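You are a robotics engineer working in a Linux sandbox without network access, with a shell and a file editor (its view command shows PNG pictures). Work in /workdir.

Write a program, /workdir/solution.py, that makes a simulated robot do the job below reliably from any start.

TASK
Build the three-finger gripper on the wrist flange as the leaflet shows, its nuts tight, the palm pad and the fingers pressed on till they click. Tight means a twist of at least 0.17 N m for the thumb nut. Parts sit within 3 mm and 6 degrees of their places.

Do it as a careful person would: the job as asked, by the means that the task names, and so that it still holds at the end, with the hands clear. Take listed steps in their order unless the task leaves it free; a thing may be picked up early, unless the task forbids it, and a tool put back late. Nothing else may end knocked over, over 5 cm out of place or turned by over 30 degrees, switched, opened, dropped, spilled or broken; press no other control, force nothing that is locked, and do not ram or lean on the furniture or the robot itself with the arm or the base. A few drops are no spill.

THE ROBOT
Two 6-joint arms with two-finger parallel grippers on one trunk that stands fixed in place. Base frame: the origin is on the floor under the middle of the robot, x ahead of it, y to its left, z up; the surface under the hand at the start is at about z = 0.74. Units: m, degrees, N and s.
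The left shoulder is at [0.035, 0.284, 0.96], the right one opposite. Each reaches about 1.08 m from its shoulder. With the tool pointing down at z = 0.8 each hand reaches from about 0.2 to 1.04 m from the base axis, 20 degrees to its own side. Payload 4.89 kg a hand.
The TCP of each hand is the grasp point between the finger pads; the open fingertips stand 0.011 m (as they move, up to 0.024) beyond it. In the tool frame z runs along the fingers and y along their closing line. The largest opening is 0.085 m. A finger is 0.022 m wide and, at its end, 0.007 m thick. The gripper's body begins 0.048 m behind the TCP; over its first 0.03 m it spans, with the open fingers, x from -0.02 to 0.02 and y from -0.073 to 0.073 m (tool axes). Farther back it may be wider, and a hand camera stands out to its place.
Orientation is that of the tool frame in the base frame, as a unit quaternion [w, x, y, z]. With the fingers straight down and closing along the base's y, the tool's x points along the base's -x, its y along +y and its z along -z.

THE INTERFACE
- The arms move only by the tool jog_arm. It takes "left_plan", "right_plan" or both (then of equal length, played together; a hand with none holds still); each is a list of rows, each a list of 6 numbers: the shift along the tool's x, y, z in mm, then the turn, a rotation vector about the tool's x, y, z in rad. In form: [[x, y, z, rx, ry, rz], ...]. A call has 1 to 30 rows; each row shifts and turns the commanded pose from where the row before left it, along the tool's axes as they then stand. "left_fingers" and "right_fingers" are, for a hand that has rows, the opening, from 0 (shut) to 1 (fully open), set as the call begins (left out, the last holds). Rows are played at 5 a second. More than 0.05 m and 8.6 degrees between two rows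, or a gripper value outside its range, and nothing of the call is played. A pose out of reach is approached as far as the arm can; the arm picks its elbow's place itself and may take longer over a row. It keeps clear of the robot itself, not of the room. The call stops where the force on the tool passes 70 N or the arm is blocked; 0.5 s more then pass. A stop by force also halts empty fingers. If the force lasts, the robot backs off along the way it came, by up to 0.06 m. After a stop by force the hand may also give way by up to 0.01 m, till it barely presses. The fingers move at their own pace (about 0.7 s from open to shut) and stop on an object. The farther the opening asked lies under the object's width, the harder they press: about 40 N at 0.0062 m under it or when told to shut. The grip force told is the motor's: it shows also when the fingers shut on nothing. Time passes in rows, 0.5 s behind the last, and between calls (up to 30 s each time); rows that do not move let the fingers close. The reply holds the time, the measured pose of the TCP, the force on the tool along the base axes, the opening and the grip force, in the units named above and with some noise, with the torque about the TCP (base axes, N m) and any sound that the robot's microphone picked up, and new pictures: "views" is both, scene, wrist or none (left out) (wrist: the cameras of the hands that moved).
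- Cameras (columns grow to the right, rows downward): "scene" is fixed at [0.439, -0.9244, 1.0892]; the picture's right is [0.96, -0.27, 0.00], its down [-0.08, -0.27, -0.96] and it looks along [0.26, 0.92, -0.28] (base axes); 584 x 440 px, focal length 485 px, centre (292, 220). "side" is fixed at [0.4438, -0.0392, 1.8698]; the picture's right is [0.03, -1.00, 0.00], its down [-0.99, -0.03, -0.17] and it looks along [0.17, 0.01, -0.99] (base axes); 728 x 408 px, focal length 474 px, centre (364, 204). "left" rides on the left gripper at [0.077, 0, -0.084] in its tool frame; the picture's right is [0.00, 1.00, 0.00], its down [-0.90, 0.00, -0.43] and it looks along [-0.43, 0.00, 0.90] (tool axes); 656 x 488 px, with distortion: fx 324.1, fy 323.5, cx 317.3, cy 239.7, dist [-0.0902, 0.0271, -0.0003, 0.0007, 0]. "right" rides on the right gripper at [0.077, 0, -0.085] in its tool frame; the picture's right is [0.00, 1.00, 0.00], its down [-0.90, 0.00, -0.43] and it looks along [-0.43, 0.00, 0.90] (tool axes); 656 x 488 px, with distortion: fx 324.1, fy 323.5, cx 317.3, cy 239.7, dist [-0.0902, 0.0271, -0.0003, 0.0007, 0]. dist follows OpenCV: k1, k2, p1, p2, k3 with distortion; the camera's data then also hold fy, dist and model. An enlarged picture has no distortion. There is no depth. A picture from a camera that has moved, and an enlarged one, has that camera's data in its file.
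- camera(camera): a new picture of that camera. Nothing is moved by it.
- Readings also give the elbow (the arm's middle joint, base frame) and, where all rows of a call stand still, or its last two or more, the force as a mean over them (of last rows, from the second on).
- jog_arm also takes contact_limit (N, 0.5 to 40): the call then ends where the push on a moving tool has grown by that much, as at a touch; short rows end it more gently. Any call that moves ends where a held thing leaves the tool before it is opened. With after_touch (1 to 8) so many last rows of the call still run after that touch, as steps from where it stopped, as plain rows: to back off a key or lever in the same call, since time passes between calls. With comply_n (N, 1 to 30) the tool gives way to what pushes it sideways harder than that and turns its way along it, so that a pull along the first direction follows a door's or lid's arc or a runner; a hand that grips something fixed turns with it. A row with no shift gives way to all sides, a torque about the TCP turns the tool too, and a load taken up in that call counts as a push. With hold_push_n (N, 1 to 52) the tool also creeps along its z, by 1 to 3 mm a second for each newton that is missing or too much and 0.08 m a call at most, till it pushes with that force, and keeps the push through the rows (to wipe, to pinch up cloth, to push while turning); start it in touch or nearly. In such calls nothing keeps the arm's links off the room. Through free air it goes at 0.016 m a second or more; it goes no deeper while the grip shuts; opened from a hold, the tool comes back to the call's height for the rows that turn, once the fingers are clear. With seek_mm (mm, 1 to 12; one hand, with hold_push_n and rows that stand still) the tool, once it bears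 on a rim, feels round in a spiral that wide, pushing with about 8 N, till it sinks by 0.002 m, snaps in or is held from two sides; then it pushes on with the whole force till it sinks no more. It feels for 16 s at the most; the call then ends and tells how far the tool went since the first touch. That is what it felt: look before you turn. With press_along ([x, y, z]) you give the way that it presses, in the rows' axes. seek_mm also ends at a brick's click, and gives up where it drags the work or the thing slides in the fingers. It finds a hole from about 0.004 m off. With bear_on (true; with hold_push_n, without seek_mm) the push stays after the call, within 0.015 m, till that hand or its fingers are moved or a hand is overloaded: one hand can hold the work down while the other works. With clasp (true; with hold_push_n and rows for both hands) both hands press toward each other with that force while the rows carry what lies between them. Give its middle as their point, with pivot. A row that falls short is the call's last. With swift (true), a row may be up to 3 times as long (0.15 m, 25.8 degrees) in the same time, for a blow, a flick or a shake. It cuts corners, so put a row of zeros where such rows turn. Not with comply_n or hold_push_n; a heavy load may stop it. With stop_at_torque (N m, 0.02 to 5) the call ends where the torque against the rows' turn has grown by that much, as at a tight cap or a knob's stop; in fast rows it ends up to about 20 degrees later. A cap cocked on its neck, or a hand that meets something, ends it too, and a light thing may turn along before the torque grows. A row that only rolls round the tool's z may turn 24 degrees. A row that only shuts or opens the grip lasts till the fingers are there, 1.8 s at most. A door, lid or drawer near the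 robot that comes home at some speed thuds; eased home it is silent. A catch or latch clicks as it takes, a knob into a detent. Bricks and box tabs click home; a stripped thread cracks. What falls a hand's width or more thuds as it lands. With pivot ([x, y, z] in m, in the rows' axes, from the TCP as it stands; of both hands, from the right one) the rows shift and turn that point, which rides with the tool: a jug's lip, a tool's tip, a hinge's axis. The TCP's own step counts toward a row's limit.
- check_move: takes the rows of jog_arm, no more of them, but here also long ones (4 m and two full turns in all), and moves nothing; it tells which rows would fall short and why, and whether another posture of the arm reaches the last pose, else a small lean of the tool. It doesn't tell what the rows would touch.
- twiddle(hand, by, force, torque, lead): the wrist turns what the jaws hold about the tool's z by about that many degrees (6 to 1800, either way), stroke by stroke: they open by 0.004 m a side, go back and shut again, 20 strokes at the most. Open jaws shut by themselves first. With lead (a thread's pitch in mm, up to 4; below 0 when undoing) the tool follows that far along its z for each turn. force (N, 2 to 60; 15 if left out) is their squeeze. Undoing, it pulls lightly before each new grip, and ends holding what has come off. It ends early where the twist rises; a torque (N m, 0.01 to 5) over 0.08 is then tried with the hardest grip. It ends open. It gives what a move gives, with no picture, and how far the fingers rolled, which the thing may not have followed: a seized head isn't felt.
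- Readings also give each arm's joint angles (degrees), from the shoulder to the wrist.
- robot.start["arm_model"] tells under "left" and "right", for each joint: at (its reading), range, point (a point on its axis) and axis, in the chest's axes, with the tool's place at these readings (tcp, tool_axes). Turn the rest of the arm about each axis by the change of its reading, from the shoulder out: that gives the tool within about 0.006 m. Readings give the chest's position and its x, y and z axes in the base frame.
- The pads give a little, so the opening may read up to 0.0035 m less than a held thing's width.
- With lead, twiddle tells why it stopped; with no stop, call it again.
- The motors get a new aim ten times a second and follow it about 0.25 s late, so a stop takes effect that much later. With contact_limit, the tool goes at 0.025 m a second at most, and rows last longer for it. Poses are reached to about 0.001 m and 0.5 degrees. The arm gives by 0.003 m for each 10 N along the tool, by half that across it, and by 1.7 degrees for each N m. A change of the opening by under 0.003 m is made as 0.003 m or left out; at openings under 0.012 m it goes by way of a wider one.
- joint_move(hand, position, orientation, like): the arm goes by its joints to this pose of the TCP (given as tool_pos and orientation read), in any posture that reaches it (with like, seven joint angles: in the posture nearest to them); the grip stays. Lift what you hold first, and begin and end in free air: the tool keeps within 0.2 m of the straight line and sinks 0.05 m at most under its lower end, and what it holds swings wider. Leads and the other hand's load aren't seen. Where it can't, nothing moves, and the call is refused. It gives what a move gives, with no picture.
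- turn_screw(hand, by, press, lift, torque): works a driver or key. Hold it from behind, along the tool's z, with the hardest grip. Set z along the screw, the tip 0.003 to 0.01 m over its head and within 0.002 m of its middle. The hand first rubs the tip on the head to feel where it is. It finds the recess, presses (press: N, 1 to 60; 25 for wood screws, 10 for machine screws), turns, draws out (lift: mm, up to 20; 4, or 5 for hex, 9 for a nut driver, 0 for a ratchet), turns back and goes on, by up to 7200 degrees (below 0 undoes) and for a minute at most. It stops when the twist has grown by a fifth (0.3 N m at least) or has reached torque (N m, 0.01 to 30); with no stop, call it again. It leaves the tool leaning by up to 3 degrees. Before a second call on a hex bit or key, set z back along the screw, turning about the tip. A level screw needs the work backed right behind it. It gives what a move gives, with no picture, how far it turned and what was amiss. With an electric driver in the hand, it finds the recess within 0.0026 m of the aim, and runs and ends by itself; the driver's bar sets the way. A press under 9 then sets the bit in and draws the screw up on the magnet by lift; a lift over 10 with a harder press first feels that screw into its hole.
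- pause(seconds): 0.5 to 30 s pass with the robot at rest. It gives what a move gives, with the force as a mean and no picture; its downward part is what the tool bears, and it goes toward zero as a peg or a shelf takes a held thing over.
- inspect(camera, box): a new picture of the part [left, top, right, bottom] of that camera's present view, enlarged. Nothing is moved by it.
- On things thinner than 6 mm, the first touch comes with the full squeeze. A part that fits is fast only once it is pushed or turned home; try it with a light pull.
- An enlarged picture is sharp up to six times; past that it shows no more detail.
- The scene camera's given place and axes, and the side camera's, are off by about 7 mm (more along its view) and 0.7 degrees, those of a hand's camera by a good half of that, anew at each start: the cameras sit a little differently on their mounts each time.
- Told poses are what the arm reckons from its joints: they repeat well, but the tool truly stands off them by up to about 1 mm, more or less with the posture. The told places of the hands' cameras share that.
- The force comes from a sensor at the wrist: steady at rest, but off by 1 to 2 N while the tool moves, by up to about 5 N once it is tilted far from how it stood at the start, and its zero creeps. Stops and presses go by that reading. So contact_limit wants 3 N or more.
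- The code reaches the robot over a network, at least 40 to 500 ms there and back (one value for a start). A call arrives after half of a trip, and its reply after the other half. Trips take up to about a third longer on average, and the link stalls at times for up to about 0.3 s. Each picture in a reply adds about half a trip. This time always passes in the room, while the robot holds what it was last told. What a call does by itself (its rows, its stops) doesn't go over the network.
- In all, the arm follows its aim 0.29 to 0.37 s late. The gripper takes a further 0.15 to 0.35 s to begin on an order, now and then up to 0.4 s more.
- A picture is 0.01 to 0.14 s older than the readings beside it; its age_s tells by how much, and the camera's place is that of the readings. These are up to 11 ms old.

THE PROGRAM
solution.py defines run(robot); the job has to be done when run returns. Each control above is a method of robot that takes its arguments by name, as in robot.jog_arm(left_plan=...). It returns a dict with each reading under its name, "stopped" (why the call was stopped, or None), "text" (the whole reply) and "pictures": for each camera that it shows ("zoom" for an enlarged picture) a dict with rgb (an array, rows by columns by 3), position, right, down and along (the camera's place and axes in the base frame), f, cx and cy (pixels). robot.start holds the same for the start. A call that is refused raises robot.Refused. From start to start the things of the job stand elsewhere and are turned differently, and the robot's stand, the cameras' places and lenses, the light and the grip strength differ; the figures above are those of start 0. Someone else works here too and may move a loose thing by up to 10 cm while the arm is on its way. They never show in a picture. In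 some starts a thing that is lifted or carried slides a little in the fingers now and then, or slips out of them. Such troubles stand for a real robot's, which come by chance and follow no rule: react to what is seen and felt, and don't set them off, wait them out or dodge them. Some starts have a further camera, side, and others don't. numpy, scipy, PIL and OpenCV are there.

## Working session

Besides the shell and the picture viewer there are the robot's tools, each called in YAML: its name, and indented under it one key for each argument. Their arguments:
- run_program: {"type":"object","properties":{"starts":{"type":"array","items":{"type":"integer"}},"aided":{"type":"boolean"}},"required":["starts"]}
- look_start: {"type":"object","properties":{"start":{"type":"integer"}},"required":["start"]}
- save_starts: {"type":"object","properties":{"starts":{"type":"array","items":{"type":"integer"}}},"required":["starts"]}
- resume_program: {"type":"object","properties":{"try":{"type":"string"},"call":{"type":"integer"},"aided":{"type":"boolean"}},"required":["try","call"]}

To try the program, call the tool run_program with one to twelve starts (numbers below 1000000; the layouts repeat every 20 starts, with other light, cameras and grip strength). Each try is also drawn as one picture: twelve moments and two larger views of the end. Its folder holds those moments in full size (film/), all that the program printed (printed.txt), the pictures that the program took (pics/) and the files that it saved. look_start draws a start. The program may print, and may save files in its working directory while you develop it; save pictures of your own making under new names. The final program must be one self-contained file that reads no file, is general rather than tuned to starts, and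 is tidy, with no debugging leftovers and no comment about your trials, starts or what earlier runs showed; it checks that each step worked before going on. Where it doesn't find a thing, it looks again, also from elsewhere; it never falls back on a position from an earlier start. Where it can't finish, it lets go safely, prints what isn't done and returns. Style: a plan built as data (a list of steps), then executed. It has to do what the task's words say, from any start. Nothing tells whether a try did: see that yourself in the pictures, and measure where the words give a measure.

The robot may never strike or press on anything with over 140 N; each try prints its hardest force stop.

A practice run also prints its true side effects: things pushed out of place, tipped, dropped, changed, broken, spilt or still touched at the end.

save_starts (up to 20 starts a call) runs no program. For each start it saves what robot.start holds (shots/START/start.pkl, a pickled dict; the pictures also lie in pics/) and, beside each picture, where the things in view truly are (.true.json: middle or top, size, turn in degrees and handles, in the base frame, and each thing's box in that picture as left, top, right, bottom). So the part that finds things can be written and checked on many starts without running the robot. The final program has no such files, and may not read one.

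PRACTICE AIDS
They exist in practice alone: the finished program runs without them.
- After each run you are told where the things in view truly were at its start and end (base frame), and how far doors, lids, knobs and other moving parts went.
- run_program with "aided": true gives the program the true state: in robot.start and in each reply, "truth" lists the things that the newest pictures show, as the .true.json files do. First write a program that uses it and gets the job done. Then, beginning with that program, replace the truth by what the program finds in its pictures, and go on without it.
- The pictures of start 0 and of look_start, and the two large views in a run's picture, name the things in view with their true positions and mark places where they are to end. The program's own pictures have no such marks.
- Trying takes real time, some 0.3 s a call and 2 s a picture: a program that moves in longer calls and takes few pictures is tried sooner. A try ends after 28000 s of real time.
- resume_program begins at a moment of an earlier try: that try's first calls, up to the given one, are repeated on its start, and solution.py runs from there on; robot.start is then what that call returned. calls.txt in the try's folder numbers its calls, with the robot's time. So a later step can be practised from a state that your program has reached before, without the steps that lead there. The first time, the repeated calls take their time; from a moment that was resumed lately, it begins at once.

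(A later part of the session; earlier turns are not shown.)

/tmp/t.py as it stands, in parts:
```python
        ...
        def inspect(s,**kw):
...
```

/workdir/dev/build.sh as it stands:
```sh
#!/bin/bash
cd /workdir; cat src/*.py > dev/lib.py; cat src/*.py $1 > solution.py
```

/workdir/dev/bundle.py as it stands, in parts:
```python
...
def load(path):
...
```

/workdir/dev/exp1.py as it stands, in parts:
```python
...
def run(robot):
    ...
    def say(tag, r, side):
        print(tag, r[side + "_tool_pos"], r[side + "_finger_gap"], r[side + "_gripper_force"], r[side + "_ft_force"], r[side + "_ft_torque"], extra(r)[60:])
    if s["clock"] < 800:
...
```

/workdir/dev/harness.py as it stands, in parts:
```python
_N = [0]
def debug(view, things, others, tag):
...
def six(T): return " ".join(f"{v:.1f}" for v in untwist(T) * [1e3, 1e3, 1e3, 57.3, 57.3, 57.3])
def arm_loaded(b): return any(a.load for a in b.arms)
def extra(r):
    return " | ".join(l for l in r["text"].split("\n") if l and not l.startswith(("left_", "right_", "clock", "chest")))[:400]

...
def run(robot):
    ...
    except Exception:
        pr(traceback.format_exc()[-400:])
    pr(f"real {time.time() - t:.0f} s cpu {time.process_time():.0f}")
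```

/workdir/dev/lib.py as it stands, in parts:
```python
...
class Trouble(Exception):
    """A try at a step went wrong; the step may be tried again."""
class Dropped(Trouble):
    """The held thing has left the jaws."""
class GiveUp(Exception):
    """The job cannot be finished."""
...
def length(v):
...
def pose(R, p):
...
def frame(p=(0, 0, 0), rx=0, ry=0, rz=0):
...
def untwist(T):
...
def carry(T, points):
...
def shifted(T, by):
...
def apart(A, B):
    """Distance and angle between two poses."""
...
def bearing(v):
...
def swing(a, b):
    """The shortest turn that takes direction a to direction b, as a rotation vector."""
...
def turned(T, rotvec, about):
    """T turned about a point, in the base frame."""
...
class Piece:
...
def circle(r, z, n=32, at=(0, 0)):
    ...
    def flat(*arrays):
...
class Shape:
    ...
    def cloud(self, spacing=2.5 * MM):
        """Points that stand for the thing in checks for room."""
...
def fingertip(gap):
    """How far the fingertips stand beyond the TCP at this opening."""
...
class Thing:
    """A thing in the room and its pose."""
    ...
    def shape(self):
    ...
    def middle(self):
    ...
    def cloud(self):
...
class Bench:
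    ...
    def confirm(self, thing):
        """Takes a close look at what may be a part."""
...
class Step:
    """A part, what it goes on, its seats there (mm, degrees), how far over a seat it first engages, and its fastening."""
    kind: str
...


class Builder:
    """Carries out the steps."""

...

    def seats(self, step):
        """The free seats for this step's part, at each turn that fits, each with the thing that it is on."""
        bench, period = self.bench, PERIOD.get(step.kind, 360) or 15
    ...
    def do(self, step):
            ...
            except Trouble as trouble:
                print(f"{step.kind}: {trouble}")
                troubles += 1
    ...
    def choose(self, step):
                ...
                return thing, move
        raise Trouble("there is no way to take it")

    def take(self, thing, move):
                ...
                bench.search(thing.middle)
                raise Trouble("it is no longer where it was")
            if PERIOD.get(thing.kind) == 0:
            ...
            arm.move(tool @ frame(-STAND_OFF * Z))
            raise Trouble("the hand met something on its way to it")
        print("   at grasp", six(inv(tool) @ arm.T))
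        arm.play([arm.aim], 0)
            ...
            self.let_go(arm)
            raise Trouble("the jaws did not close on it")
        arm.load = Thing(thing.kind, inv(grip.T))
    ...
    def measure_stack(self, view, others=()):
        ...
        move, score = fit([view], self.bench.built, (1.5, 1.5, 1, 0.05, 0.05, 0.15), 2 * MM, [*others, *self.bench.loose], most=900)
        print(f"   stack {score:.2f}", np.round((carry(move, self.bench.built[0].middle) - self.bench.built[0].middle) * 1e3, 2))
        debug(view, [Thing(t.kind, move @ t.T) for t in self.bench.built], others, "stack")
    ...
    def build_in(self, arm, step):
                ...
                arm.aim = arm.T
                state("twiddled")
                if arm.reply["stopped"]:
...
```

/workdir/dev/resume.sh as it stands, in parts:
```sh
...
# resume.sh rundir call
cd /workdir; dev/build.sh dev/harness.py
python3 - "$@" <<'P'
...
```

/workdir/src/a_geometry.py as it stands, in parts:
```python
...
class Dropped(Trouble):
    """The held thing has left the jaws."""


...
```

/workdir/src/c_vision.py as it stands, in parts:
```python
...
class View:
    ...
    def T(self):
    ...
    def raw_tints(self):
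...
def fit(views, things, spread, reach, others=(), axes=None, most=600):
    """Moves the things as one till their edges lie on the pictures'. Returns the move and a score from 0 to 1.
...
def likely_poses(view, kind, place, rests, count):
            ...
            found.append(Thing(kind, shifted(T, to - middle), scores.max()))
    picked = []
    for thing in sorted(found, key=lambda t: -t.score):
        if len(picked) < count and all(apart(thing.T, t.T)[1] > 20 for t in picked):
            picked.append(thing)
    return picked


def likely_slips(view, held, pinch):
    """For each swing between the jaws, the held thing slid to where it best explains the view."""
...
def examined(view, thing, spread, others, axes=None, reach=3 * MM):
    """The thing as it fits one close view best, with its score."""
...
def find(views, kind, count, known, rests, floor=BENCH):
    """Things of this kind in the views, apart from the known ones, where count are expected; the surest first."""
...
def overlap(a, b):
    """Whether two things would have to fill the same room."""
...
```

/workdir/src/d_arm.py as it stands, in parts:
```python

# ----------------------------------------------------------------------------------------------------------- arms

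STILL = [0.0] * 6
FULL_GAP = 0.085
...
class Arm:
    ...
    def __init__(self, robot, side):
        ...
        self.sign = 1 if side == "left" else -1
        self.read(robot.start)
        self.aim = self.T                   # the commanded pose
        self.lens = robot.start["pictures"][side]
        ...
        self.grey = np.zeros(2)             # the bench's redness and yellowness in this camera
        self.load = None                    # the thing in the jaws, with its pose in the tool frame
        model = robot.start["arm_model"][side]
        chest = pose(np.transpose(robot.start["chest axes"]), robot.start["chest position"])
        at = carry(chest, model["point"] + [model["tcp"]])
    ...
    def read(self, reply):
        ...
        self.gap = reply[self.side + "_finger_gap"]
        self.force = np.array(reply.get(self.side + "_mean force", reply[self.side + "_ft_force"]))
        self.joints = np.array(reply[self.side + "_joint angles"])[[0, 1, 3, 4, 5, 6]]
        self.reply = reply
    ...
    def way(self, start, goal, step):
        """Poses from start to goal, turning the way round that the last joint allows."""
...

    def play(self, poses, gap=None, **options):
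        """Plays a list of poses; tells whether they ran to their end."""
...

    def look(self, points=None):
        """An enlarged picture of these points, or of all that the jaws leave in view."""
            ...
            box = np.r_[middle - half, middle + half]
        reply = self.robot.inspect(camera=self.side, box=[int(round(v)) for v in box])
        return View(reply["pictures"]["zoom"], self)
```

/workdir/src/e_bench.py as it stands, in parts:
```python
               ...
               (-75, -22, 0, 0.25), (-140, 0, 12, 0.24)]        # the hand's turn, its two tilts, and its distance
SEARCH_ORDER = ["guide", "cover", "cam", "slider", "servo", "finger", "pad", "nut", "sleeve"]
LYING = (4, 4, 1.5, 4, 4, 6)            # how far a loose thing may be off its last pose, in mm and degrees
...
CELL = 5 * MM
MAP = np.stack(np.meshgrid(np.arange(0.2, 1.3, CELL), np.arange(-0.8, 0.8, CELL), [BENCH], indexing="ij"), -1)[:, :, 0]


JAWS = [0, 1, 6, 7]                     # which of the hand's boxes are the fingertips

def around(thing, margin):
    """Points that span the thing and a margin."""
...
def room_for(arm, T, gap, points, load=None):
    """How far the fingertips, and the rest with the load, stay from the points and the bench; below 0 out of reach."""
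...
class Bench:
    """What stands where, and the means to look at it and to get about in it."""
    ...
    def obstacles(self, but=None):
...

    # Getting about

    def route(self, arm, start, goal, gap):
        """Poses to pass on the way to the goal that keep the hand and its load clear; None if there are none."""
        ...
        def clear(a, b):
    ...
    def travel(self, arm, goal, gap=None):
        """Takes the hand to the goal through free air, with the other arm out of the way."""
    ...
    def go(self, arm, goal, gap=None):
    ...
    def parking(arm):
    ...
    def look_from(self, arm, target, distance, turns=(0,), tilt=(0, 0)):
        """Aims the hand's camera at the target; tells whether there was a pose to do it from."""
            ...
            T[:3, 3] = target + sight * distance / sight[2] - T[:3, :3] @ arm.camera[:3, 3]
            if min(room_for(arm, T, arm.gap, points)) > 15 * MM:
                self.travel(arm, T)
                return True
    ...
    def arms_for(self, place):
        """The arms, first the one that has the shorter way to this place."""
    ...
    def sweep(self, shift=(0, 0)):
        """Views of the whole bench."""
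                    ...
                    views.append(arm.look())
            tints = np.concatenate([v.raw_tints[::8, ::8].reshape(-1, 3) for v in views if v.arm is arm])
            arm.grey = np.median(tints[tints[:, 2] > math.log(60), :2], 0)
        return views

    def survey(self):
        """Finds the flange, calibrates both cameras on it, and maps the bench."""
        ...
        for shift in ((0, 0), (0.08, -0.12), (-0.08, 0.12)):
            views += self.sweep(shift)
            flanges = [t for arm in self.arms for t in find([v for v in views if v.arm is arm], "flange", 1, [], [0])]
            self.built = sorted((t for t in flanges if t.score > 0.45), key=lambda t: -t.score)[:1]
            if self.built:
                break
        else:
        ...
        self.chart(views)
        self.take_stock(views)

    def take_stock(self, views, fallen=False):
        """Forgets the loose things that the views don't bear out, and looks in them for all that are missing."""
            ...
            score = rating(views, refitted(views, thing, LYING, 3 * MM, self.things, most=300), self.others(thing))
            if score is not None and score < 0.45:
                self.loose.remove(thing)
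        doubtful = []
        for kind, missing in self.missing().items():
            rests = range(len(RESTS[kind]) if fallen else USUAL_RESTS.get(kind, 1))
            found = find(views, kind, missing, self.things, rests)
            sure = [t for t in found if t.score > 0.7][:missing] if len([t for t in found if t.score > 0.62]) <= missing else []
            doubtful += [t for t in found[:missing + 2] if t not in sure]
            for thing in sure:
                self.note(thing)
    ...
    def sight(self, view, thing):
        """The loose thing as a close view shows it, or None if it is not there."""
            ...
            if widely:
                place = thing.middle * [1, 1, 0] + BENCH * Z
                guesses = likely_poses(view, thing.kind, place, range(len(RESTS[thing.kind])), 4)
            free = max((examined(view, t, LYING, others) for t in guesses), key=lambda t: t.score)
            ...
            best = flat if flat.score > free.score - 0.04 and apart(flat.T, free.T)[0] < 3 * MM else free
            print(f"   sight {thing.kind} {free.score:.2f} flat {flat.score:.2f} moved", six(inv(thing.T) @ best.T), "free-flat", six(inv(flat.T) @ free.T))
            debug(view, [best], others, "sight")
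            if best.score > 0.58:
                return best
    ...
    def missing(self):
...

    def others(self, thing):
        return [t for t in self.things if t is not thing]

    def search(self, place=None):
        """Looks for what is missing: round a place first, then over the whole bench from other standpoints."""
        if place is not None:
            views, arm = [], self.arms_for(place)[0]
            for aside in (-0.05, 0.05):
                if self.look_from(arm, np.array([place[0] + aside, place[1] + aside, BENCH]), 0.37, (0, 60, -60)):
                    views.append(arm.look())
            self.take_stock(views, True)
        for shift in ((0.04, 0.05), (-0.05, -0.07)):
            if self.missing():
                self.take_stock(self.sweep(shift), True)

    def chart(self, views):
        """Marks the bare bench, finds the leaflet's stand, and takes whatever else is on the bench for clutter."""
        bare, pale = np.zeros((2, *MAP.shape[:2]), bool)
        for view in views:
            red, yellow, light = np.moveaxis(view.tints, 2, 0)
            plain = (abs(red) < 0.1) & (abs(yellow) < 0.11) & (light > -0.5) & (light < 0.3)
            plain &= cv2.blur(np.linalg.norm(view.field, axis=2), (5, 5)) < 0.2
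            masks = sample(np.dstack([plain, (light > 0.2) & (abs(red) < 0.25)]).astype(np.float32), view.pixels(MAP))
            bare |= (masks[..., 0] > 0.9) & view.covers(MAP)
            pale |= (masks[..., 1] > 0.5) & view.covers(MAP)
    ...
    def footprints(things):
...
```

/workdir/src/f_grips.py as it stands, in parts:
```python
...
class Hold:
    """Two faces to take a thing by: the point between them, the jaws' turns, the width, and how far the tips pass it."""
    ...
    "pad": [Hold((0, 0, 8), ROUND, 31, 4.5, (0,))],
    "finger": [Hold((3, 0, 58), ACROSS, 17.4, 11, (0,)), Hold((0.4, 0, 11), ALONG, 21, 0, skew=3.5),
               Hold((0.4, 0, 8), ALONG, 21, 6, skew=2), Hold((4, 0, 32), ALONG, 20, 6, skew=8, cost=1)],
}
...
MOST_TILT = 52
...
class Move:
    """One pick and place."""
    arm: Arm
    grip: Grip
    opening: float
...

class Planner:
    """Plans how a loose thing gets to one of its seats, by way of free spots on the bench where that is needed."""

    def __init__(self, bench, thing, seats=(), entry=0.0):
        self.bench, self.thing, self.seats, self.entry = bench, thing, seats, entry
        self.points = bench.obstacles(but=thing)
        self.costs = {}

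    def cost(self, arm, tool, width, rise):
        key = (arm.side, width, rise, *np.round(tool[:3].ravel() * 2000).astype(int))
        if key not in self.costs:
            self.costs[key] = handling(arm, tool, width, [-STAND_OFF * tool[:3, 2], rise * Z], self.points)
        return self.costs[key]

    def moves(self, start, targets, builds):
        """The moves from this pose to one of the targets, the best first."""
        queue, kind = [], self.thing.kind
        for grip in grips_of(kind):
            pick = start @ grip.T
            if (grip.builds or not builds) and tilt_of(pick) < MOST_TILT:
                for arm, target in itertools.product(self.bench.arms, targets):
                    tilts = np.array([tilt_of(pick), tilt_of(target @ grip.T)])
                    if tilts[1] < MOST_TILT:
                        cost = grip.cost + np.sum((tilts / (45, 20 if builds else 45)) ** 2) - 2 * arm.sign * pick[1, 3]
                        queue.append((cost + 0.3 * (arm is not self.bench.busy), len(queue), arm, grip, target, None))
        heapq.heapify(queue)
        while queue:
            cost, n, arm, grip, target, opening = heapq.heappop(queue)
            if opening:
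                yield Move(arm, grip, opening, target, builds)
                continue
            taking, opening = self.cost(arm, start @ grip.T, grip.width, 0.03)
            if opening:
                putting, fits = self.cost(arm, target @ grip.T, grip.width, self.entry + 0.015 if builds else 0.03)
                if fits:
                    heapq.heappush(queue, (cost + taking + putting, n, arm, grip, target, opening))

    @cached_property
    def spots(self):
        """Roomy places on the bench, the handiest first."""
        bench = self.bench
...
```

```bash
cd /workdir && python3 - <<'E'
def sub(path, pairs):
    s=open(path).read()
    for a,b in pairs:
        assert s.count(a)==1,(path,a,s.count(a))
        s=s.replace(a,b)
    open(path,'w').write(s)
s=open('src/d_arm.py').read()
i=s.index('    def play(self'); j=s.index('    def look(self')
s=s[:i]+'''    def ask(self, control, **arguments):
        try:
            return getattr(self.robot, control)(**arguments)
        except self.robot.Refused as refusal:
            raise Trouble(f"the robot refused {control}: {refusal}") from None

    def play(self, poses, gap=None, **options):
        """Plays a list of poses; tells whether they ran to their end."""
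        if gap is not None:
            options[self.side + "_fingers"] = float(np.clip(gap / FULL_GAP, 0, 1))
        for i in range(0, len(poses), 30):
            batch = poses[i:i + 30]
            rows = [(untwist(inv(a) @ b) * [1000, 1000, 1000, 1, 1, 1]).tolist() for a, b in zip([self.aim] + batch, batch)]
            stopped = self.read(self.ask("jog_arm", **{self.side + "_plan": rows}, **options))["stopped"]
            self.aim = self.T if stopped else batch[-1]
            if self.load and "left the tool" in str(stopped):
                self.read(self.ask("jog_arm", **{self.side + "_plan": [STILL] * 5, self.side + "_fingers": 0}))
            if self.load and self.gap < 4 * MM:
                self.load = None
                raise Dropped("it slipped out of the jaws")
            if stopped:
                return False
        return True

    def set_jaws(self, gap):
        self.play([self.aim], gap)
        self.play([self.aim])

    def move(self, *goals, gap=None, step=0.04):
        """Goes through free air by way of the goals."""
        for _ in range(3):
            poses = []
            for goal in goals:
                poses += self.way(poses[-1] if poses else self.aim, goal, step)
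            if not self.play(poses + [poses[-1]], gap):
                raise Trouble(f"the {self.side} arm was stopped")
            off, turn = apart(self.T, goals[-1])
            if off < 0.002 and turn < 1.2:
                return
            self.aim, goals = self.T, goals[-1:]
        raise Trouble(f"the {self.side} arm does not reach its pose")

    def feel(self, goal, back, distances, limit):
        """Nears the goal by these distances (mm) till something pushes back this hard; tells whether the way was free."""
        poses = [shifted(goal, d * MM * back) for d in distances]
        free = self.play(self.way(self.aim, poses[0], 5 * MM) + poses[1:], contact_limit=limit)
        self.aim = self.T
        return free

    def push(self, force, seconds, **options):
        """Presses straight down for a while."""
        self.play([self.aim] * round(5 * seconds), hold_push_n=force, press_along=(-self.T[2, :3]).tolist(), **options)
        self.aim = self.T

    def twiddle(self, **options):
        self.read(self.ask("twiddle", hand=self.side, **options))
        self.aim = self.T
        return self.reply

    def meets_twist(self, torque):
        """Takes hold of what is between the jaws and turns it clockwise; tells whether it resists with this torque."""
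        opening = self.gap
        if -self.sign * self.joints[5] > 110:
            self.move(self.aim @ frame(rz=-60))
        self.set_jaws(0)
        more = np.clip(torque - self.reply[self.side + "_ft_torque"][2], 0.05, torque + 0.05)
        self.play([self.aim @ frame(rz=turn) for turn in range(4, 44, 4)], stop_at_torque=float(more))
        met = "torque grew" in str(self.reply["stopped"])
        self.set_jaws(opening)
        return met

'''+s[j:]
open('src/d_arm.py','w').write(s)
sub('src/d_arm.py',[
('''        self.read(robot.start)
''','''        self.clicks = 0                     # how many clicks have been heard during this arm's moves
        self.read(robot.start)
'''),
('''with its pose in the tool frame
''','''with its pose in the tool frame
        self.width = 0.0                    # how wide that thing is between the jaws
'''),
('''        self.force = np.array(reply.get(self.side + "_mean force", reply[self.side + "_ft_force"]))
''','''        self.force = np.array(reply.get(self.side + "_mean force", reply[self.side + "_ft_force"]))  # dev
        self.clicks += any(line.startswith("heard") and ("snap" in line or "click" in line)
                           for line in reply.get("text", "").splitlines())
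'''),
('self.robot.inspect(camera=self.side,','self.ask("inspect", camera=self.side,'),
('''

# ----------------------------------------------------------------------------------------------------------- arms'''[1:],'''

# ----------------------------------------------------------------------------------------------------------- arms'''),
])
sub('src/e_bench.py',[
('''[BENCH], indexing="ij"), -1)[:, :, 0]


JAWS''','''[BENCH], indexing="ij"), -1)[:, :, 0]
JAWS'''),
('''SEARCH_ORDER =''','''ROUNDS = [(0, 0, 12, 0.33), (110, 18, -10, 0.31), (-110, -18, -10, 0.31)]       # standpoints round the flange, likewise
FLOORS = {"flange": 20 * MM, "servo": 42 * MM, "guide": 58 * MM, "cover": 79 * MM}   # where a dropped thing can lie
SEARCH_ORDER ='''),
('''    # Getting about
''','''    def others(self, thing):
        return [t for t in self.things if t is not thing]

    def off_axis(self, points):
        """How far the nearest of the points is from the flange's axis."""
        return np.linalg.norm((points - self.built[0].T[:3, 3]).reshape(-1, 3)[:, :2], axis=1).min()

    def rise(self, thing):
        """How far the thing has to be lifted to come clear of the built parts round it."""
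        points = np.concatenate([t.cloud() for t in self.built])
        near = np.linalg.norm((points - thing.middle)[:, :2], axis=1) < thing.shape.radius
        return max(0.03, points[near, 2].max(initial=0) + 0.012 - thing.cloud()[:, 2].min())

    # Getting about
'''),
('''    def others(self, thing):
        return [t for t in self.things if t is not thing]

    def search(self, place=None):
        """Looks for what is missing: round a place first, then over the whole bench from other standpoints."""
        if place is not None:
            views, arm = [], self.arms_for(place)[0]
            for aside in (-0.05, 0.05):
                if self.look_from(arm, np.array([place[0] + aside, place[1] + aside, BENCH]), 0.37, (0, 60, -60)):
                    views.append(arm.look())
            self.take_stock(views, True)
        for shift in ((0.04, 0.05), (-0.05, -0.07)):
            if self.missing():
                self.take_stock(self.sweep(shift), True)
''','''    def search(self, place=None):
        """Looks for what is missing: round a place, on the flange, then over the whole bench from other standpoints."""
        def round_the_place():
            arm = self.arms_for(place)[0]
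            self.take_stock([arm.look() for aside in (-0.05, 0.05) if self.look_from(
                arm, np.array([place[0] + aside, place[1] + aside, BENCH]), 0.37, (0, 60, -60))], True)

        def on_the_flange():
            arm = self.arms_for(self.built[0].middle)[0]
            views = [arm.look() for turn, *tilt, distance in ROUNDS
                     if self.look_from(arm, self.built[0].middle, distance, (turn, turn / 2), tilt)]
            self.take_stock(views, True, [0] + [FLOORS[t.kind] for t in self.built if t.kind in FLOORS])
        stages = [on_the_flange]
        if place is not None:
            stages.insert(int(self.off_axis(place) < 0.09), round_the_place)
        stages += [lambda shift=shift: self.take_stock(self.sweep(shift), True) for shift in ((0.04, 0.05), (-0.05, -0.07))]
        for stage in stages:
            if self.missing():
                print("   searching", self.missing(), stage.__name__)  # dev
                stage()
'''),
('''    def take_stock(self, views, fallen=False):''','''    def take_stock(self, views, fallen=False, floors=(0,)):'''),
('''            if score is not None and score < 0.45:
''','''            if score is not None and score < 0.45:
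                print("   forgets", thing.kind, thing.middle.round(3), score)  # dev
'''),
('''            found = find(views, kind, missing, self.things, rests)
            sure = [t for t in found if t.score > 0.7][:missing] if len([t for t in found if t.score > 0.62]) <= missing else []
            doubtful += [t for t in found[:missing + 2] if t not in sure]
''','''            found = distinct([t for floor in floors for t in find(views, kind, missing, self.things, rests, BENCH + floor)])
            print("   found", kind, [(t.middle.round(3).tolist(), round(float(t.score), 2)) for t in found[:missing + 2]])  # dev
            if fallen: keep(views, self, kind)  # dev
            sure = [t for t in found if t.score > 0.7] if sum(t.score > 0.62 for t in found) <= missing else []
            doubtful += [t for t in found[:missing + 2] if t not in sure]
'''),
('''                place = thing.middle * [1, 1, 0] + BENCH * Z
''','''                place = np.r_[thing.middle[:2], max(BENCH, thing.cloud()[:, 2].min())]
'''),
('''six(inv(flat.T) @ free.T))
            debug(view, [best], others, "sight")
''','''six(inv(flat.T) @ free.T))  # dev
            debug(view, [best], others, "sight")  # dev
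'''),
('''        self.take_stock(views)
''','''        self.take_stock(views)
        self.search()
'''),
('''            if min(room_for(arm, T, arm.gap, points)) > 15 * MM:
''','''            if min(room_for(arm, T, arm.gap, points)) > 15 * MM and self.route(arm, arm.aim, T, arm.gap):
'''),
('''            tints = np.concatenate([v.raw_tints[::8, ::8].reshape(-1, 3) for v in views if v.arm is arm])
            arm.grey = np.median(tints[tints[:, 2] > math.log(60), :2], 0)
        return views
''','''        return views
'''),
('''            views += self.sweep(shift)
''','''            views += self.sweep(shift)
            for arm in self.arms:
                tints = np.concatenate([v.raw_tints[::8, ::8].reshape(-1, 3) for v in views if v.arm is arm])
                arm.grey = np.median(tints[tints[:, 2] > math.log(60), :2], 0)
'''),
])
sub('src/c_vision.py',[('''    picked = []
    for thing in sorted(found, key=lambda t: -t.score):
        if thing.score > 0.3 and not any(overlap(thing, t) for t in known + picked):
            picked.append(thing)
    return picked
''','''    return distinct([t for t in found if t.score > 0.3], known)


def distinct(things, known=()):
    """The things, the surest first, without those that overlap a surer or a known one."""
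    picked = []
    for thing in sorted(things, key=lambda t: -t.score):
        if not any(overlap(thing, t) for t in [*known, *picked]):
            picked.append(thing)
    return picked
''')])
s=open('src/f_grips.py').read()
i=s.index('class Planner:')
s=s[:i]+'''class Planner:
    """Plans how a loose thing gets to one of its seats, by way of free spots on the bench where that is needed."""

    def __init__(self, bench, thing, seats=(), entry=0.0):
        self.bench, self.thing, self.seats, self.entry = bench, thing, seats, entry
        self.points = bench.obstacles(but=thing)
        self.costs = {}
        self.effort = 0

    def cost(self, arm, tool, width, rise):
        key = (arm.side, width, rise, *np.round(tool[:3].ravel() * 2000).astype(int))
        if key not in self.costs:
            self.costs[key] = handling(arm, tool, width, [-STAND_OFF * tool[:3, 2], rise * Z], self.points)
        return self.costs[key]

    def moves(self, start, targets, builds):
        """The moves from this pose to one of the targets, the best first."""
        queue, rise, ups = [], self.bench.rise(Thing(self.thing.kind, start)), np.array(targets)[:, 2, :3]
        self.effort += 1
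        for grip in grips_of(self.thing.kind):
            pick = start @ grip.T
            if (grip.builds or not builds) and tilt_of(pick) < MOST_TILT:
                tilts = np.degrees(np.arccos(np.clip(-ups @ grip.T[:3, 2], -1, 1)))
                for arm, k in itertools.product(self.bench.arms, np.flatnonzero(tilts < MOST_TILT)):
                    cost = (grip.cost + (tilt_of(pick) / 45) ** 2 + (tilts[k] / (20 if builds else 45)) ** 2
                            - 2 * arm.sign * pick[1, 3] + 0.3 * (arm is not self.bench.busy))
                    queue.append((cost, len(queue), arm, grip, targets[k], None))
        heapq.heapify(queue)
        while queue:
            cost, n, arm, grip, target, opening = heapq.heappop(queue)
            if opening:
                yield Move(self.thing, arm, grip, opening, target, builds)
                continue
            taking, opening = self.cost(arm, start @ grip.T, grip.width, rise)
            if opening:
                putting, fits = self.cost(arm, target @ grip.T, grip.width, self.entry + 0.015 if builds else 0.03)
                if fits:
                    heapq.heappush(queue, (cost + taking + putting, n, arm, grip, target, opening))

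    @cached_property
    def spots(self):
        """Roomy places on the bench, the handiest first."""
        bench = self.bench
        taken = bench.footprints(bench.others(self.thing))
        taken[tuple(np.round((bench.clutter - MAP[0, 0])[:, :2] / CELL).astype(int).T)] = True
        room, radius = distance_transform_edt(~taken) * CELL, self.thing.shape.radius
        cost = (-12 * np.minimum(room - radius, 0.07) + 2 * np.maximum(abs(np.linalg.norm(MAP[..., :2], axis=2) - 0.62), 0.1)
                + 0.7 * np.linalg.norm(MAP - self.thing.middle, axis=2))
        cost[(room < radius + 0.012) | (distance_transform_edt(bench.top) * CELL < radius + 0.02)
             | (np.linalg.norm(MAP - bench.built[0].middle, axis=2) < 0.13 + radius)] = math.inf
        spots = []
        while len(spots) < 4 and cost.min() < math.inf:
            spots.append(MAP[np.unravel_index(cost.argmin(), cost.shape)])
            cost[np.linalg.norm(MAP - spots[-1], axis=2) < 0.08] = math.inf
        return spots

    def lays(self, rests):
        """For each of the rests and each spot, the thing's poses there at all turns."""
        return ([frame(spot, rz=turn) @ rest for turn in range(0, 360, 30)] for rest in rests for spot in self.spots)

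    def stagings(self, start, last):
        """Moves to a free spot, first those that leave the thing the most upright; the last leaves it fit to build in."""
        kind = self.thing.kind
        rests = [rest for rest in sorted(RESTS[kind], key=lambda rest: -rest[2, 2])
                 if not last or any(g.builds and tilt_of(rest @ g.T) < MOST_TILT for g in grips_of(kind))]
        for targets in self.lays(rests):
            tried = []
            for move in self.moves(start, targets, False):
                if not any(move.target is target for target in tried):
                    tried.append(move.target)
                    yield move
                if len(tried) == 3:
                    break

    def first_move(self, start, stops):
        """The first move of a way to a seat with so many stops on the bench; None if there is none."""
        if stops == 0:
            return next(self.moves(start, self.seats, True), None)
        for move in itertools.islice(self.stagings(start, stops == 1), 24):
            if self.effort < 300 * stops and self.first_move(move.target, stops - 1):
                return move

    def aside(self):
        """A move that just takes the thing to a free spot; None if there is none."""
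        return next(self.stagings(self.thing.T, False), None)

    def resting_place(self, arm):
        """A free spot's pose for the thing that this arm holds; None if it can't be set down."""
        def cost(target):
            tool = target @ inv(arm.load.T)
            return self.cost(arm, tool, arm.width, 0.03)[0] + (tilt_of(tool) / 45) ** 2 + apart(tool, arm.T)[1] / 400
        targets = [T for turns in self.lays(RESTS[self.thing.kind]) for T in turns if tilt_of(T @ inv(arm.load.T)) < 60]
        return min((T for T in targets if cost(T) < math.inf), key=cost, default=None)
'''
s=s.replace('''    """One pick and place."""
    arm: Arm''','''    """One pick and place."""
    thing: Thing
    arm: Arm''')
s=s.replace('''[Hold((3, 0, 58), ACROSS, 17.4, 11, (0,)), Hold((0.4, 0, 11), ALONG, 21, 0, skew=3.5),
''','''[Hold((3, 0, 58), ACROSS, 17.9, 11, (0,)), Hold((3, 0, 30), ACROSS, 17.9, 5, cost=0.5),
               Hold((0.4, 0, 11), ALONG, 21, 0, skew=3.5),
''')
open('src/f_grips.py','w').write(s)
E
cat > src/g_work.py <<'E'


# ----------------------------------------------------------------------------------------------------------- work

CROWDED = 0.09          # loose things this near the flange's axis are in the way
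TIGHT = 0.17            # N m
HOVER = 16 * MM
HELD = (0.8, 0.4, 0.8, 1, 1, 1.5)       # how far a thing may be off its grip, in mm and degrees


@dataclass
class Step:
    """A part, what it goes on, its seats there (mm, degrees), how far over a seat it first engages, and its fastening."""
    kind: str
    on: str
    seats: list
    entry: float
    fastening: str = None
    proud: float = 2.8      # how far over its seat it may stand before it is fastened, in mm


class Builder:
    """Carries out the steps."""

    def __init__(self, robot, plan):
        self.bench = Bench(robot, Counter(step.kind for step in plan))
        self.flaws = []

    def do(self, step):
        """Builds one part in, trying again after troubles."""
        bench, count, troubles = self.bench, len(self.bench.built), 0
        for _ in range(30):
            try:
                self.put_aside()
                move = self.choose(step)
                print(f"{move.thing.kind}: {move.arm.side} builds={move.builds} tilt {tilt_of(move.thing.T @ move.grip.T):.0f}/{tilt_of(move.target @ move.grip.T):.0f} w {move.grip.width*1e3:.0f} at", np.round(move.thing.middle, 3), "up", round(move.thing.T[2, 2], 2), "t", move.arm.reply["clock"])  # dev
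                if self.take(move):
                    if move.builds:
                        self.build_in(move.arm, step)
                    else:
                        self.set_down(move.arm, move.target)
            except Trouble as trouble:
                print(f"{step.kind}: {trouble}")
                troubles += 1
                self.mislaid = bench.busy.T[:3, 3] if isinstance(trouble, Dropped) else self.mislaid
            if len(bench.built) > count:
                return
            if troubles > 9:
                break
        raise GiveUp(f"the {step.kind} could not be built in")

    def seats(self, step):
        """The free seats for this step's part, at each turn that fits, each with the thing that it is on."""
        bench, period = self.bench, PERIOD.get(step.kind, 360) or 15
        seats = [(base.T @ frame(np.multiply(at, MM), rz=turn), base) for base in bench.built if base.kind == step.on
                 for *at, turn in step.seats]
        return [(T @ frame(rz=turn), base) for T, base in seats for turn in range(0, 360, period)
                if not any(t.kind == step.kind and length((t.T - T)[:2, 3]) < 0.01 for t in bench.built)]

    def choose(self, step):
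        """The next move: with what crowds the flange, else with a part for this step, else with what hems that in."""
        bench = self.bench
        if self.mislaid is not None or step.kind in bench.missing():
            place, self.mislaid = self.mislaid, None
            bench.search(place)
        seats = [T for T, _ in self.seats(step)]
        loose = sorted(bench.loose, key=lambda t: bench.off_axis(t.cloud()))
        crowding = [t for t in loose if bench.off_axis(t.cloud()) < CROWDED]
        parts = [Planner(bench, t, seats, step.entry * MM) for t in loose if t.kind == step.kind]
        if not parts:
            raise GiveUp(f"a {step.kind} is nowhere to be seen")

        def options():
            yield from (Planner(bench, t).aside() for t in crowding if t.kind != step.kind)
            for group in ([p for p in parts if p.thing in crowding], parts):
                yield from (p.first_move(p.thing.T, stops) for stops in range(4) for p in group)
            gaps = [(length(t.middle - p.thing.middle) - t.shape.radius - p.thing.shape.radius, k)
                    for p in parts for k, t in enumerate(loose) if t is not p.thing]
            yield from (Planner(bench, loose[k]).aside() for gap, k in sorted(gaps) if gap < 0.05)
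        move = next(filter(None, options()), None)
        if move is None:
            for part in parts:
                bench.loose.remove(part.thing)
            self.mislaid = parts[0].thing.middle
            raise Trouble("there is no way to take it")
        return move

    def take(self, move):
        """Picks the thing up; tells whether it did, and does not where the thing lies otherwise than was planned for."""
        bench, thing, arm, grip = self.bench, move.thing, move.arm, move.grip
        planned = thing.T @ grip.T
        bench.travel(arm, planned @ frame(-STAND_OFF * Z), move.opening)
        seen = bench.sight(arm.look(around(thing, 10 * MM)), thing)
        if seen is None:
            bench.loose.remove(thing)
            self.mislaid = thing.middle
            raise Trouble("it is no longer where it was")
        if PERIOD.get(thing.kind) == 0:
            seen.T = turned(shifted(thing.T, seen.middle - thing.middle), swing(thing.T[:3, 2], seen.T[:3, 2]), seen.middle)
        thing.T, tool = seen.T, seen.T @ grip.T
        shift, turn = apart(planned, tool)
        if shift > 4 * MM or turn > 7:
            return False
        arm.move(tool @ frame(-0.04 * Z))
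        if not all(arm.feel(tool, -tool[:3, 2], d, 6) for d in ((35, 30, 25, 20, 15, 12.5, 10, 7.5), (5, 2.5, 0))):
            print("   met", six(inv(tool) @ arm.T), arm.force)  # dev
            arm.move(tool @ frame(-STAND_OFF * Z), step=0.012)
            raise Trouble("the hand met something on its way to it")
        off = (inv(tool) @ arm.T)[:3, 3] * [1, 0, 1]
        arm.set_jaws(0)
        print("   at grasp", six(inv(tool) @ arm.T), "gap", arm.gap, arm.force, arm.reply[arm.side + "_gripper_force"])  # dev
        if not -6.5 * MM < arm.gap - grip.width < 3 * MM:
            self.let_go(arm, move.opening)
            raise Trouble("the jaws did not close on it")
        arm.load, arm.width = Thing(thing.kind, shifted(inv(grip.T), -off)), grip.width
        bench.loose.remove(thing)
        arm.move(shifted(arm.aim, bench.rise(thing) * Z), step=0.01)
        return True

    @staticmethod
    def let_go(arm, opening):
        """Opens the jaws and draws the hand back."""
        arm.load = None
        arm.set_jaws(opening)
        arm.move(arm.aim @ frame(-STAND_OFF * Z), step=0.012)

    def measure_load(self, arm):
        """Measures how the thing sits in the jaws; tells whether that showed."""
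        held, others = Thing(arm.load.kind, arm.T @ arm.load.T), self.bench.things
        view = arm.look(around(held, 9 * MM))
        kept = examined(view, held, HELD, others, arm.T, 1.5 * MM)
        slid = [examined(view, t, np.multiply(HELD, 1.4), others, arm.T, 1.2 * MM)
                for t in likely_slips(view, held, carry(arm.T, (fingertip(arm.width) - 5 * MM) * Z))]
        seen = max([kept] + [t for t in slid if t.score > kept.score + 0.04], key=lambda t: t.score)
        axes = pose(arm.T[:3, :3], held.middle)  # dev
        print(f"   load {kept.score:.2f} {seen.score:.2f}", six(inv(axes) @ seen.T @ inv(held.T) @ axes), "SLID" * (seen is not kept), arm.gap)  # dev
        debug(view, [seen], others, "load")  # dev
        if seen.score > 0.5:
            arm.load = Thing(held.kind, inv(arm.T) @ seen.T)
        return seen.score > 0.5

    def set_down(self, arm, target):
        """Puts the held thing on the bench, by feel."""
        bench, kind = self.bench, arm.load.kind
        bench.travel(arm, shifted(target @ inv(arm.load.T), 0.025 * Z))
        self.measure_load(arm)
        tool = target @ inv(arm.load.T)
        opening = handling(arm, tool, arm.width, [], bench.obstacles())[1] or arm.width + 6 * MM
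        if arm.feel(tool, Z, (20, 15, 10, 7.5, 5), 6):
            arm.feel(tool, Z, (2.5, 0, -0.7), 4)
        else:
            arm.push(4, 1)
        print("   down", six(inv(tool) @ arm.T), arm.force)  # dev
        bench.loose.append(Thing(kind, target))
        self.let_go(arm, opening)

    def put_aside(self):
        """Frees a hand that still holds something."""
        for arm in self.bench.arms:
            if arm.load:
                target = Planner(self.bench, Thing(arm.load.kind, arm.T @ arm.load.T)).resting_place(arm)
                if target is None:
                    raise GiveUp(f"there is no place to set the {arm.load.kind} down")
                self.set_down(arm, target)

    def look_at_stack(self, arm, part):
        """A view of the built parts, and the move that takes them from their known poses to where that view has them."""
        bench = self.bench
        view = arm.look(np.r_[circle(68, 58, 12) * MM + bench.built[0].T[:3, 3], around(part, 5 * MM)])
        move, score = fit([view], bench.built, (1.5, 1.5, 0.7, 0.05, 0.05, 0.15), 2 * MM, [part, *bench.loose], most=900)
        print(f"   stack {score:.2f}", np.round((carry(move, bench.built[0].middle) - bench.built[0].middle) * 1e3, 2))  # dev
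        debug(view, [Thing(t.kind, move @ t.T) for t in bench.built], [part], "stack")  # dev
        return view, move if score > 0.35 else np.eye(4)

    def build_in(self, arm, step):
        """Takes the held part to a seat, puts it in, fastens it, and checks it."""
        bench, points, spent = self.bench, self.bench.obstacles(), []

        def fitting(seat):
            tool = seat @ inv(arm.load.T)
            cost, opening = handling(arm, tool, arm.width, [(step.entry * MM + HOVER) * Z], points)
            return cost + apart(tool, arm.T)[1] / 400 + sum(apart(seat, T)[1] < 50 for T in spent), opening
        for attempt in range(3):
            seat, base = min(self.seats(step), key=lambda s: fitting(s[0])[0])
            hover = shifted(seat, (step.entry * MM + HOVER) * Z)
            bench.travel(arm, hover @ inv(arm.load.T))
            if not self.measure_load(arm):
                raise Trouble("it does not show in the jaws")
            opening = fitting(seat)[1]
            if opening is None:
                continue
            goal = self.sight_seat(arm, seat, base)
            try:
                if not self.insert(arm, step, goal @ inv(arm.load.T), 2.5 * attempt):
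                    arm.move(hover @ inv(arm.load.T), step=5 * MM)
                    spent.append(seat)
                    continue
                fast = getattr(self, step.fastening)(arm, goal) if step.fastening else False
            except Dropped:
                print(f"{step.kind}: it slipped out of the jaws at its seat")
                fast = False
            self.let_go(arm, max(opening, arm.gap))
            return self.check(arm, step, seat, fast)
        raise Trouble("it does not go in as it is held")

    def sight_seat(self, arm, seat, base):
        """The seat as the hand's camera shows it from just above."""
        held = Thing(arm.load.kind, arm.T @ arm.load.T)
        view, move = self.look_at_stack(arm, held)
        if base is not self.bench.built[0]:
            others = [held] + [Thing(t.kind, move @ t.T) for t in self.bench.built if t is not base]
            seen = examined(view, Thing(base.kind, move @ base.T), (0.7, 0.7, 0.1, 0.03, 0.03, 0.5), others, reach=1.5 * MM)
            print(f"   base {seen.score:.2f}", six(inv(move @ base.T) @ seen.T))  # dev
            if seen.score > 0.6:
                move = seen.T @ inv(base.T)
        return move @ seat

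    @staticmethod
    def insert(arm, step, tool, seek):
        """Lowers the held part till the tool is at this pose, feeling round so far (mm) if it catches; tells if it is in."""
        def height():
            return (arm.T - tool)[2, 3] / MM
        def state(tag): print("   " + tag, np.round((arm.T - tool)[:3, 3] * 1e3, 2), round(apart(arm.T, tool)[1], 1), arm.force, extra(arm.reply))  # dev
        if arm.feel(tool, Z, step.entry + np.array([13, 10.5, 8, 5.5, 3]), 6):
            arm.feel(tool, Z, [*np.arange(step.entry + 0.5, step.entry - 5, -2.5), *np.arange(step.entry - 7, 4, -4.5), 1], 6)
        state("lowered")  # dev
        for _ in range(5):
            before = height()
            arm.push(10, 1.6, comply_n=3)
            state("pushed")  # dev
            if height() < step.proud:
                return True
            if before - height() < 0.7:
                if not seek:
                    break
                arm.push(12, 1, seek_mm=seek)
                state("sought")  # dev
                seek = 0
        return False

    def press(self, arm, goal):
        """Presses the part till it clicks: in the jaws, and with the fingertips on its top if it slides in them."""
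        top, clicks, start = Thing(arm.load.kind, goal).cloud(), arm.clicks_at_hover, arm.T[2, 3]
        for force in (14, 17, 20, 23, 27, 32):
            if arm.clicks == clicks and start - arm.T[2, 3] < 6 * MM:
                arm.push(force, 1.4)
                print("   pressed", force, round((arm.T[2, 3] - start) * 1e3, 1), arm.force, extra(arm.reply))  # dev
        if arm.clicks == clicks:
            self.let_go(arm, arm.width + 8 * MM)
            spot = top[top[:, 2] > top[:, 2].max() - 2.5 * MM].mean(0)
            tool = pose(arm.T[:3, :3], spot) @ frame(-fingertip(0) * Z)
            arm.move(shifted(tool, max(0.015, arm.T[2, 3] - tool[2, 3]) * Z), gap=0)
            arm.feel(tool, Z, (12, 8, 4, 0, -3), 6)
            for force in (20, 28, 36, 45):
                if arm.clicks == clicks:
                    arm.push(force, 1.4)
                    print("   topped", force, six(inv(tool) @ arm.T), arm.force, extra(arm.reply))  # dev
            arm.move(shifted(arm.aim, 0.01 * Z), step=5 * MM)
        return arm.clicks > clicks

    @staticmethod
    def screw(arm, goal):
        """Turns the nut down till it is tight; tells whether it is."""
        arm.load, stiff = None, 0
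        for _ in range(6):
            reply = arm.twiddle(by=1800, force=20, torque=1.45 * TIGHT, lead=1.25)
            print("   twiddled", np.round((arm.T - goal)[:3, 3] * 1e3, 1), extra(reply))  # dev
            stiff += reply["fingers rolled"] < 100 * reply["strokes"]
            if "torque asked" in str(reply["stopped"]) or stiff and arm.meets_twist(1.1 * TIGHT):
                return True
            if stiff == 3 or reply["stopped"]:
                break
        return False

    def check(self, arm, step, seat, fast):
        """Looks whether the part is in its seat and notes it as built; if not, as loose or mislaid."""
        bench, part = self.bench, Thing(step.kind, seat)
        for again in (False, True):
            if again and not bench.look_from(arm, part.middle, 0.2, (bearing(arm.T[:3, 1]) + 20, bearing(arm.T[:3, 1]) + 160)):
                break
            view, move = self.look_at_stack(arm, part)
            stack, there = [Thing(t.kind, move @ t.T) for t in bench.built], Thing(step.kind, move @ seat)
            seated = examined(view, there, (0.6, 0.6, 0.3, 0.02, 0.02, 2), stack, reach=1.5 * MM)
            high = max((examined(view, Thing(step.kind, shifted(there.T, z * MM * Z)), (0.5, 0.5, 2, 2, 2, 3), stack, reach=2 * MM)
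                        for z in np.arange(4, step.entry + 4, 4)), key=lambda t: t.score)
            print(f"   built {seated.score:.2f}", six(inv(there.T) @ seated.T), f"high {high.score:.2f}", six(inv(there.T) @ high.T), fast)  # dev
            debug(view, [seated], stack, "built")  # dev
            if high.score > max(0.58, seated.score + 0.1) and (high.T - there.T)[2, 3] > 3 * MM and not fast:
                bench.loose.append(Thing(step.kind, inv(move) @ high.T))
                raise Trouble("it stands over its seat")
            if fast or seated.score > 0.45:
                bench.built.append(Thing(step.kind, inv(move) @ seated.T if seated.score > 0.45 else seat))
                bench.needed[step.kind] -= 1
                if step.fastening and not fast:
                    self.flaws.append(f"a {step.kind} is in its place but not known to be fast")
                return
        self.mislaid = part.middle
        raise Trouble("it is not in its seat")

    def finish(self):
        """Sets down what is still held and takes both hands clear."""
        try:
            self.put_aside()
        except (Trouble, GiveUp) as why:
            print(f"Could not set down what the hand holds: {why}")
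        for arm in sorted(self.bench.arms, key=lambda arm: arm is not self.bench.busy):
            try:
                self.bench.go(arm, self.bench.parking(arm))
            except Trouble as why:
                print(f"Could not park: {why}")
E
cat > src/h_plan.py <<'E'


# ----------------------------------------------------------------------------------------------------------- plan

def round_the_axis(radius, z, first):
    return [(radius * math.cos(math.radians(a)), radius * math.sin(math.radians(a)), z, a) for a in range(first, 360, 120)]


PLAN = [
    Step("servo", "flange", [(0, 0, 20, 0)], entry=7.7),
    *3 * [Step("sleeve", "flange", round_the_axis(STUD_CIRCLE, 20.2, 60), entry=67.7)],
    Step("guide", "flange", [(0, 0, 48.6, 0)], entry=39.3),
    Step("cam", "servo", [(0, 0, 34.4, 0)], entry=8.8),
    *3 * [Step("slider", "guide", round_the_axis(41, 11.7, 0), entry=12.7)],
    Step("cover", "flange", [(0, 0, 73.3, 0)], entry=19.3),
    *3 * [Step("nut", "flange", round_the_axis(STUD_CIRCLE, 78.7, 60), entry=9.3, fastening="screw", proud=8.2)],
    Step("pad", "cover", [(0, 0, 12.4, 0)], entry=8.2, fastening="press", proud=3.5),
    *3 * [Step("finger", "slider", [(0, 0, 19.8, 0)], entry=12.3, fastening="press", proud=5)],
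]


def run(robot):
    builder, undone = Builder(robot, PLAN), list(PLAN)
    try:
        builder.bench.survey()
        while undone:
            builder.do(undone[0])
            undone.pop(0)
    except (GiveUp, Trouble) as why:
        print(f"Stopped: {why}. Not built in: {', '.join(step.kind for step in undone)}.")
    builder.finish()
    for flaw in builder.flaws:
        print(f"Not done: {flaw}.")
    if not undone and not builder.flaws:
        print("The gripper is built.")
E
```

```text
(no output)
```

```bash
cd /workdir && cat > dev/sub.py <<'E'
def sub(path, pairs):
    s=open('/workdir/'+path).read()
    for a,b in pairs:
        assert s.count(a)==1,(path,a,s.count(a))
        s=s.replace(a,b)
    open('/workdir/'+path,'w').write(s)
E
python3 - <<'E'
import sys; sys.path.insert(0,'dev')
from sub import sub
sub('src/a_geometry.py',[('''    """The held thing has left the jaws."""
''','''    """The held thing has left the jaws near this place."""

    def __init__(self, place):
        super().__init__("it slipped out of the jaws")
        self.place = place
''')])
sub('src/d_arm.py',[
("self.clicks = 0                     # how many clicks have been heard during this arm's moves","self.clicked = False                # whether a click has been heard during this arm's moves"),
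("self.clicks += any(line","self.clicked |= any(line"),
("                           for line in reply","                            for line in reply"),
("            batch = poses[i:i + 30]\n","            batch, before = poses[i:i + 30], self.T\n"),
('raise Dropped("it slipped out of the jaws")','raise Dropped((self.T if stopped else before)[:3, 3])'),
])
sub('src/f_grips.py',[
('''            if self.effort < 300 * stops and self.first_move(move.target, stops - 1):
                return move
''','''            if self.effort > 400:
                break
            if self.first_move(move.target, stops - 1):
                return move

    def onward(self, stops):
        self.effort = 0
        return self.first_move(self.thing.T, stops)
''')])
sub('src/g_work.py',[
("        self.flaws = []\n","        self.mislaid = None         # near where a part went missing\n        self.flaws = []\n"),
("self.mislaid = bench.busy.T[:3, 3] if isinstance(trouble, Dropped) else self.mislaid","self.mislaid = trouble.place if isinstance(trouble, Dropped) else self.mislaid"),
("p.first_move(p.thing.T, stops)","p.onward(stops)"),
("""                bench.loose.remove(part.thing)
            self.mislaid = parts[0].thing.middle
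""","""                bench.loose.remove(part.thing)
                bench.confirm(part.thing)
"""),
("top, clicks, start = Thing(arm.load.kind, goal).cloud(), arm.clicks_at_hover, arm.T[2, 3]","top, start = Thing(arm.load.kind, goal).cloud(), arm.T[2, 3]"),
("            if arm.clicks == clicks and start","            if not arm.clicked and start"),
("        if arm.clicks == clicks:\n            self.let_go","        if not arm.clicked:\n            self.let_go"),
("                if arm.clicks == clicks:\n","                if not arm.clicked:\n"),
("return arm.clicks > clicks","return arm.clicked"),
("            goal = self.sight_seat(arm, seat, base)\n","            goal, arm.clicked = self.sight_seat(arm, seat, base), False\n"),
("            if height() < step.proud:","            if height() < step.proud or arm.clicked:"),
])
sub('dev/harness.py',[
("def arm_loaded(b): return any(a.load for a in b.arms)\n",'''def keep(views, bench, kind):
    import pickle
    _N[0] += 1
    pickle.dump(dict(views=[dict(jpg=cv2.imencode(".png", v.rgb)[1], f=v.f, centre=v.centre, tool=v.tool, camera=v.arm.camera, side=v.arm.side, grey=v.arm.grey, gap=v.arm.gap) for v in views],
                     things=[[(t.kind, t.T) for t in L] for L in (bench.fixtures, bench.built, bench.loose)]), open(f"s{_N[0]:03d}_{kind}.pkl", "wb"))
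    print(f"   kept s{_N[0]:03d}")
'''),
('''startswith(("left_", "right_", "clock", "chest")))''','''startswith(("left", "right", "clock", "chest")))'''),
("traceback.format_exc()[-400:]","traceback.format_exc()[-700:]"),
])
E
sed -n 1,40p dev/plantest.py; dev/build.sh dev/harness.py; python3 -c "import solution"; python3 -m pyflakes solution.py 2>/dev/null | head
```

```text
import sys; sys.path.insert(0,'/workdir/dev')
from det import *
t0=time.time()
for k in HOLDS: g=grips_of(k); print(k,len(g),sum(x.builds for x in g),round(time.time()-t0,1),end='; ')
print()
for k in map(int,sys.argv[1:]):
    A,V,F=prepared(k); B=Builder(FakeRobot(k),PLAN); b=B.bench; b.built=[F]
    for a in A.values():
        t=np.concatenate([v.raw_tints[::8, ::8].reshape(-1, 3) for v in V if v.arm is a]); a.grey=np.median(t[t[:,2]>math.log(60),:2],0)
    L=[Thing(*x) for x in pickle.load(open(f'/tmp/det{k}.pkl','rb'))[1:]]
    b.fixtures=[Thing('rack',F.T@frame((-.075,-.236,0)))]; b.chart(V)
    for t in L[1:]:
        if t.kind not in ('finger','slider'): t.T=level(t.T,BENCH)
        low=carry(t.T,t.shape.corners)[:,2].min()
        if low<BENCH+0.004: t.T=shifted(t.T,(BENCH-low)*Z)
        b.note(t)
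    line=''; t0=time.time()
    for step in PLAN:
        line+=f' {step.kind[:3]}:'
        for _ in range(5):
            try:
                b.missing=lambda:{}; thing,m=B.choose(step)
            except Trouble: line+='FAIL'; 
            else:
                line+=f'{m.arm.side[0].upper()}{tilt_of(thing.T@m.grip.T):.0f}'+('' if m.builds else '>'); thing.T=m.target; b.busy=m.arm
                if not m.builds: continue
                b.loose.remove(thing); b.built.append(thing); break
            b.built.append(Thing(step.kind,B.seats(step)[0][0])); break
    print(k,line,f'{time.time()-t0:.0f}s',flush=True)
```

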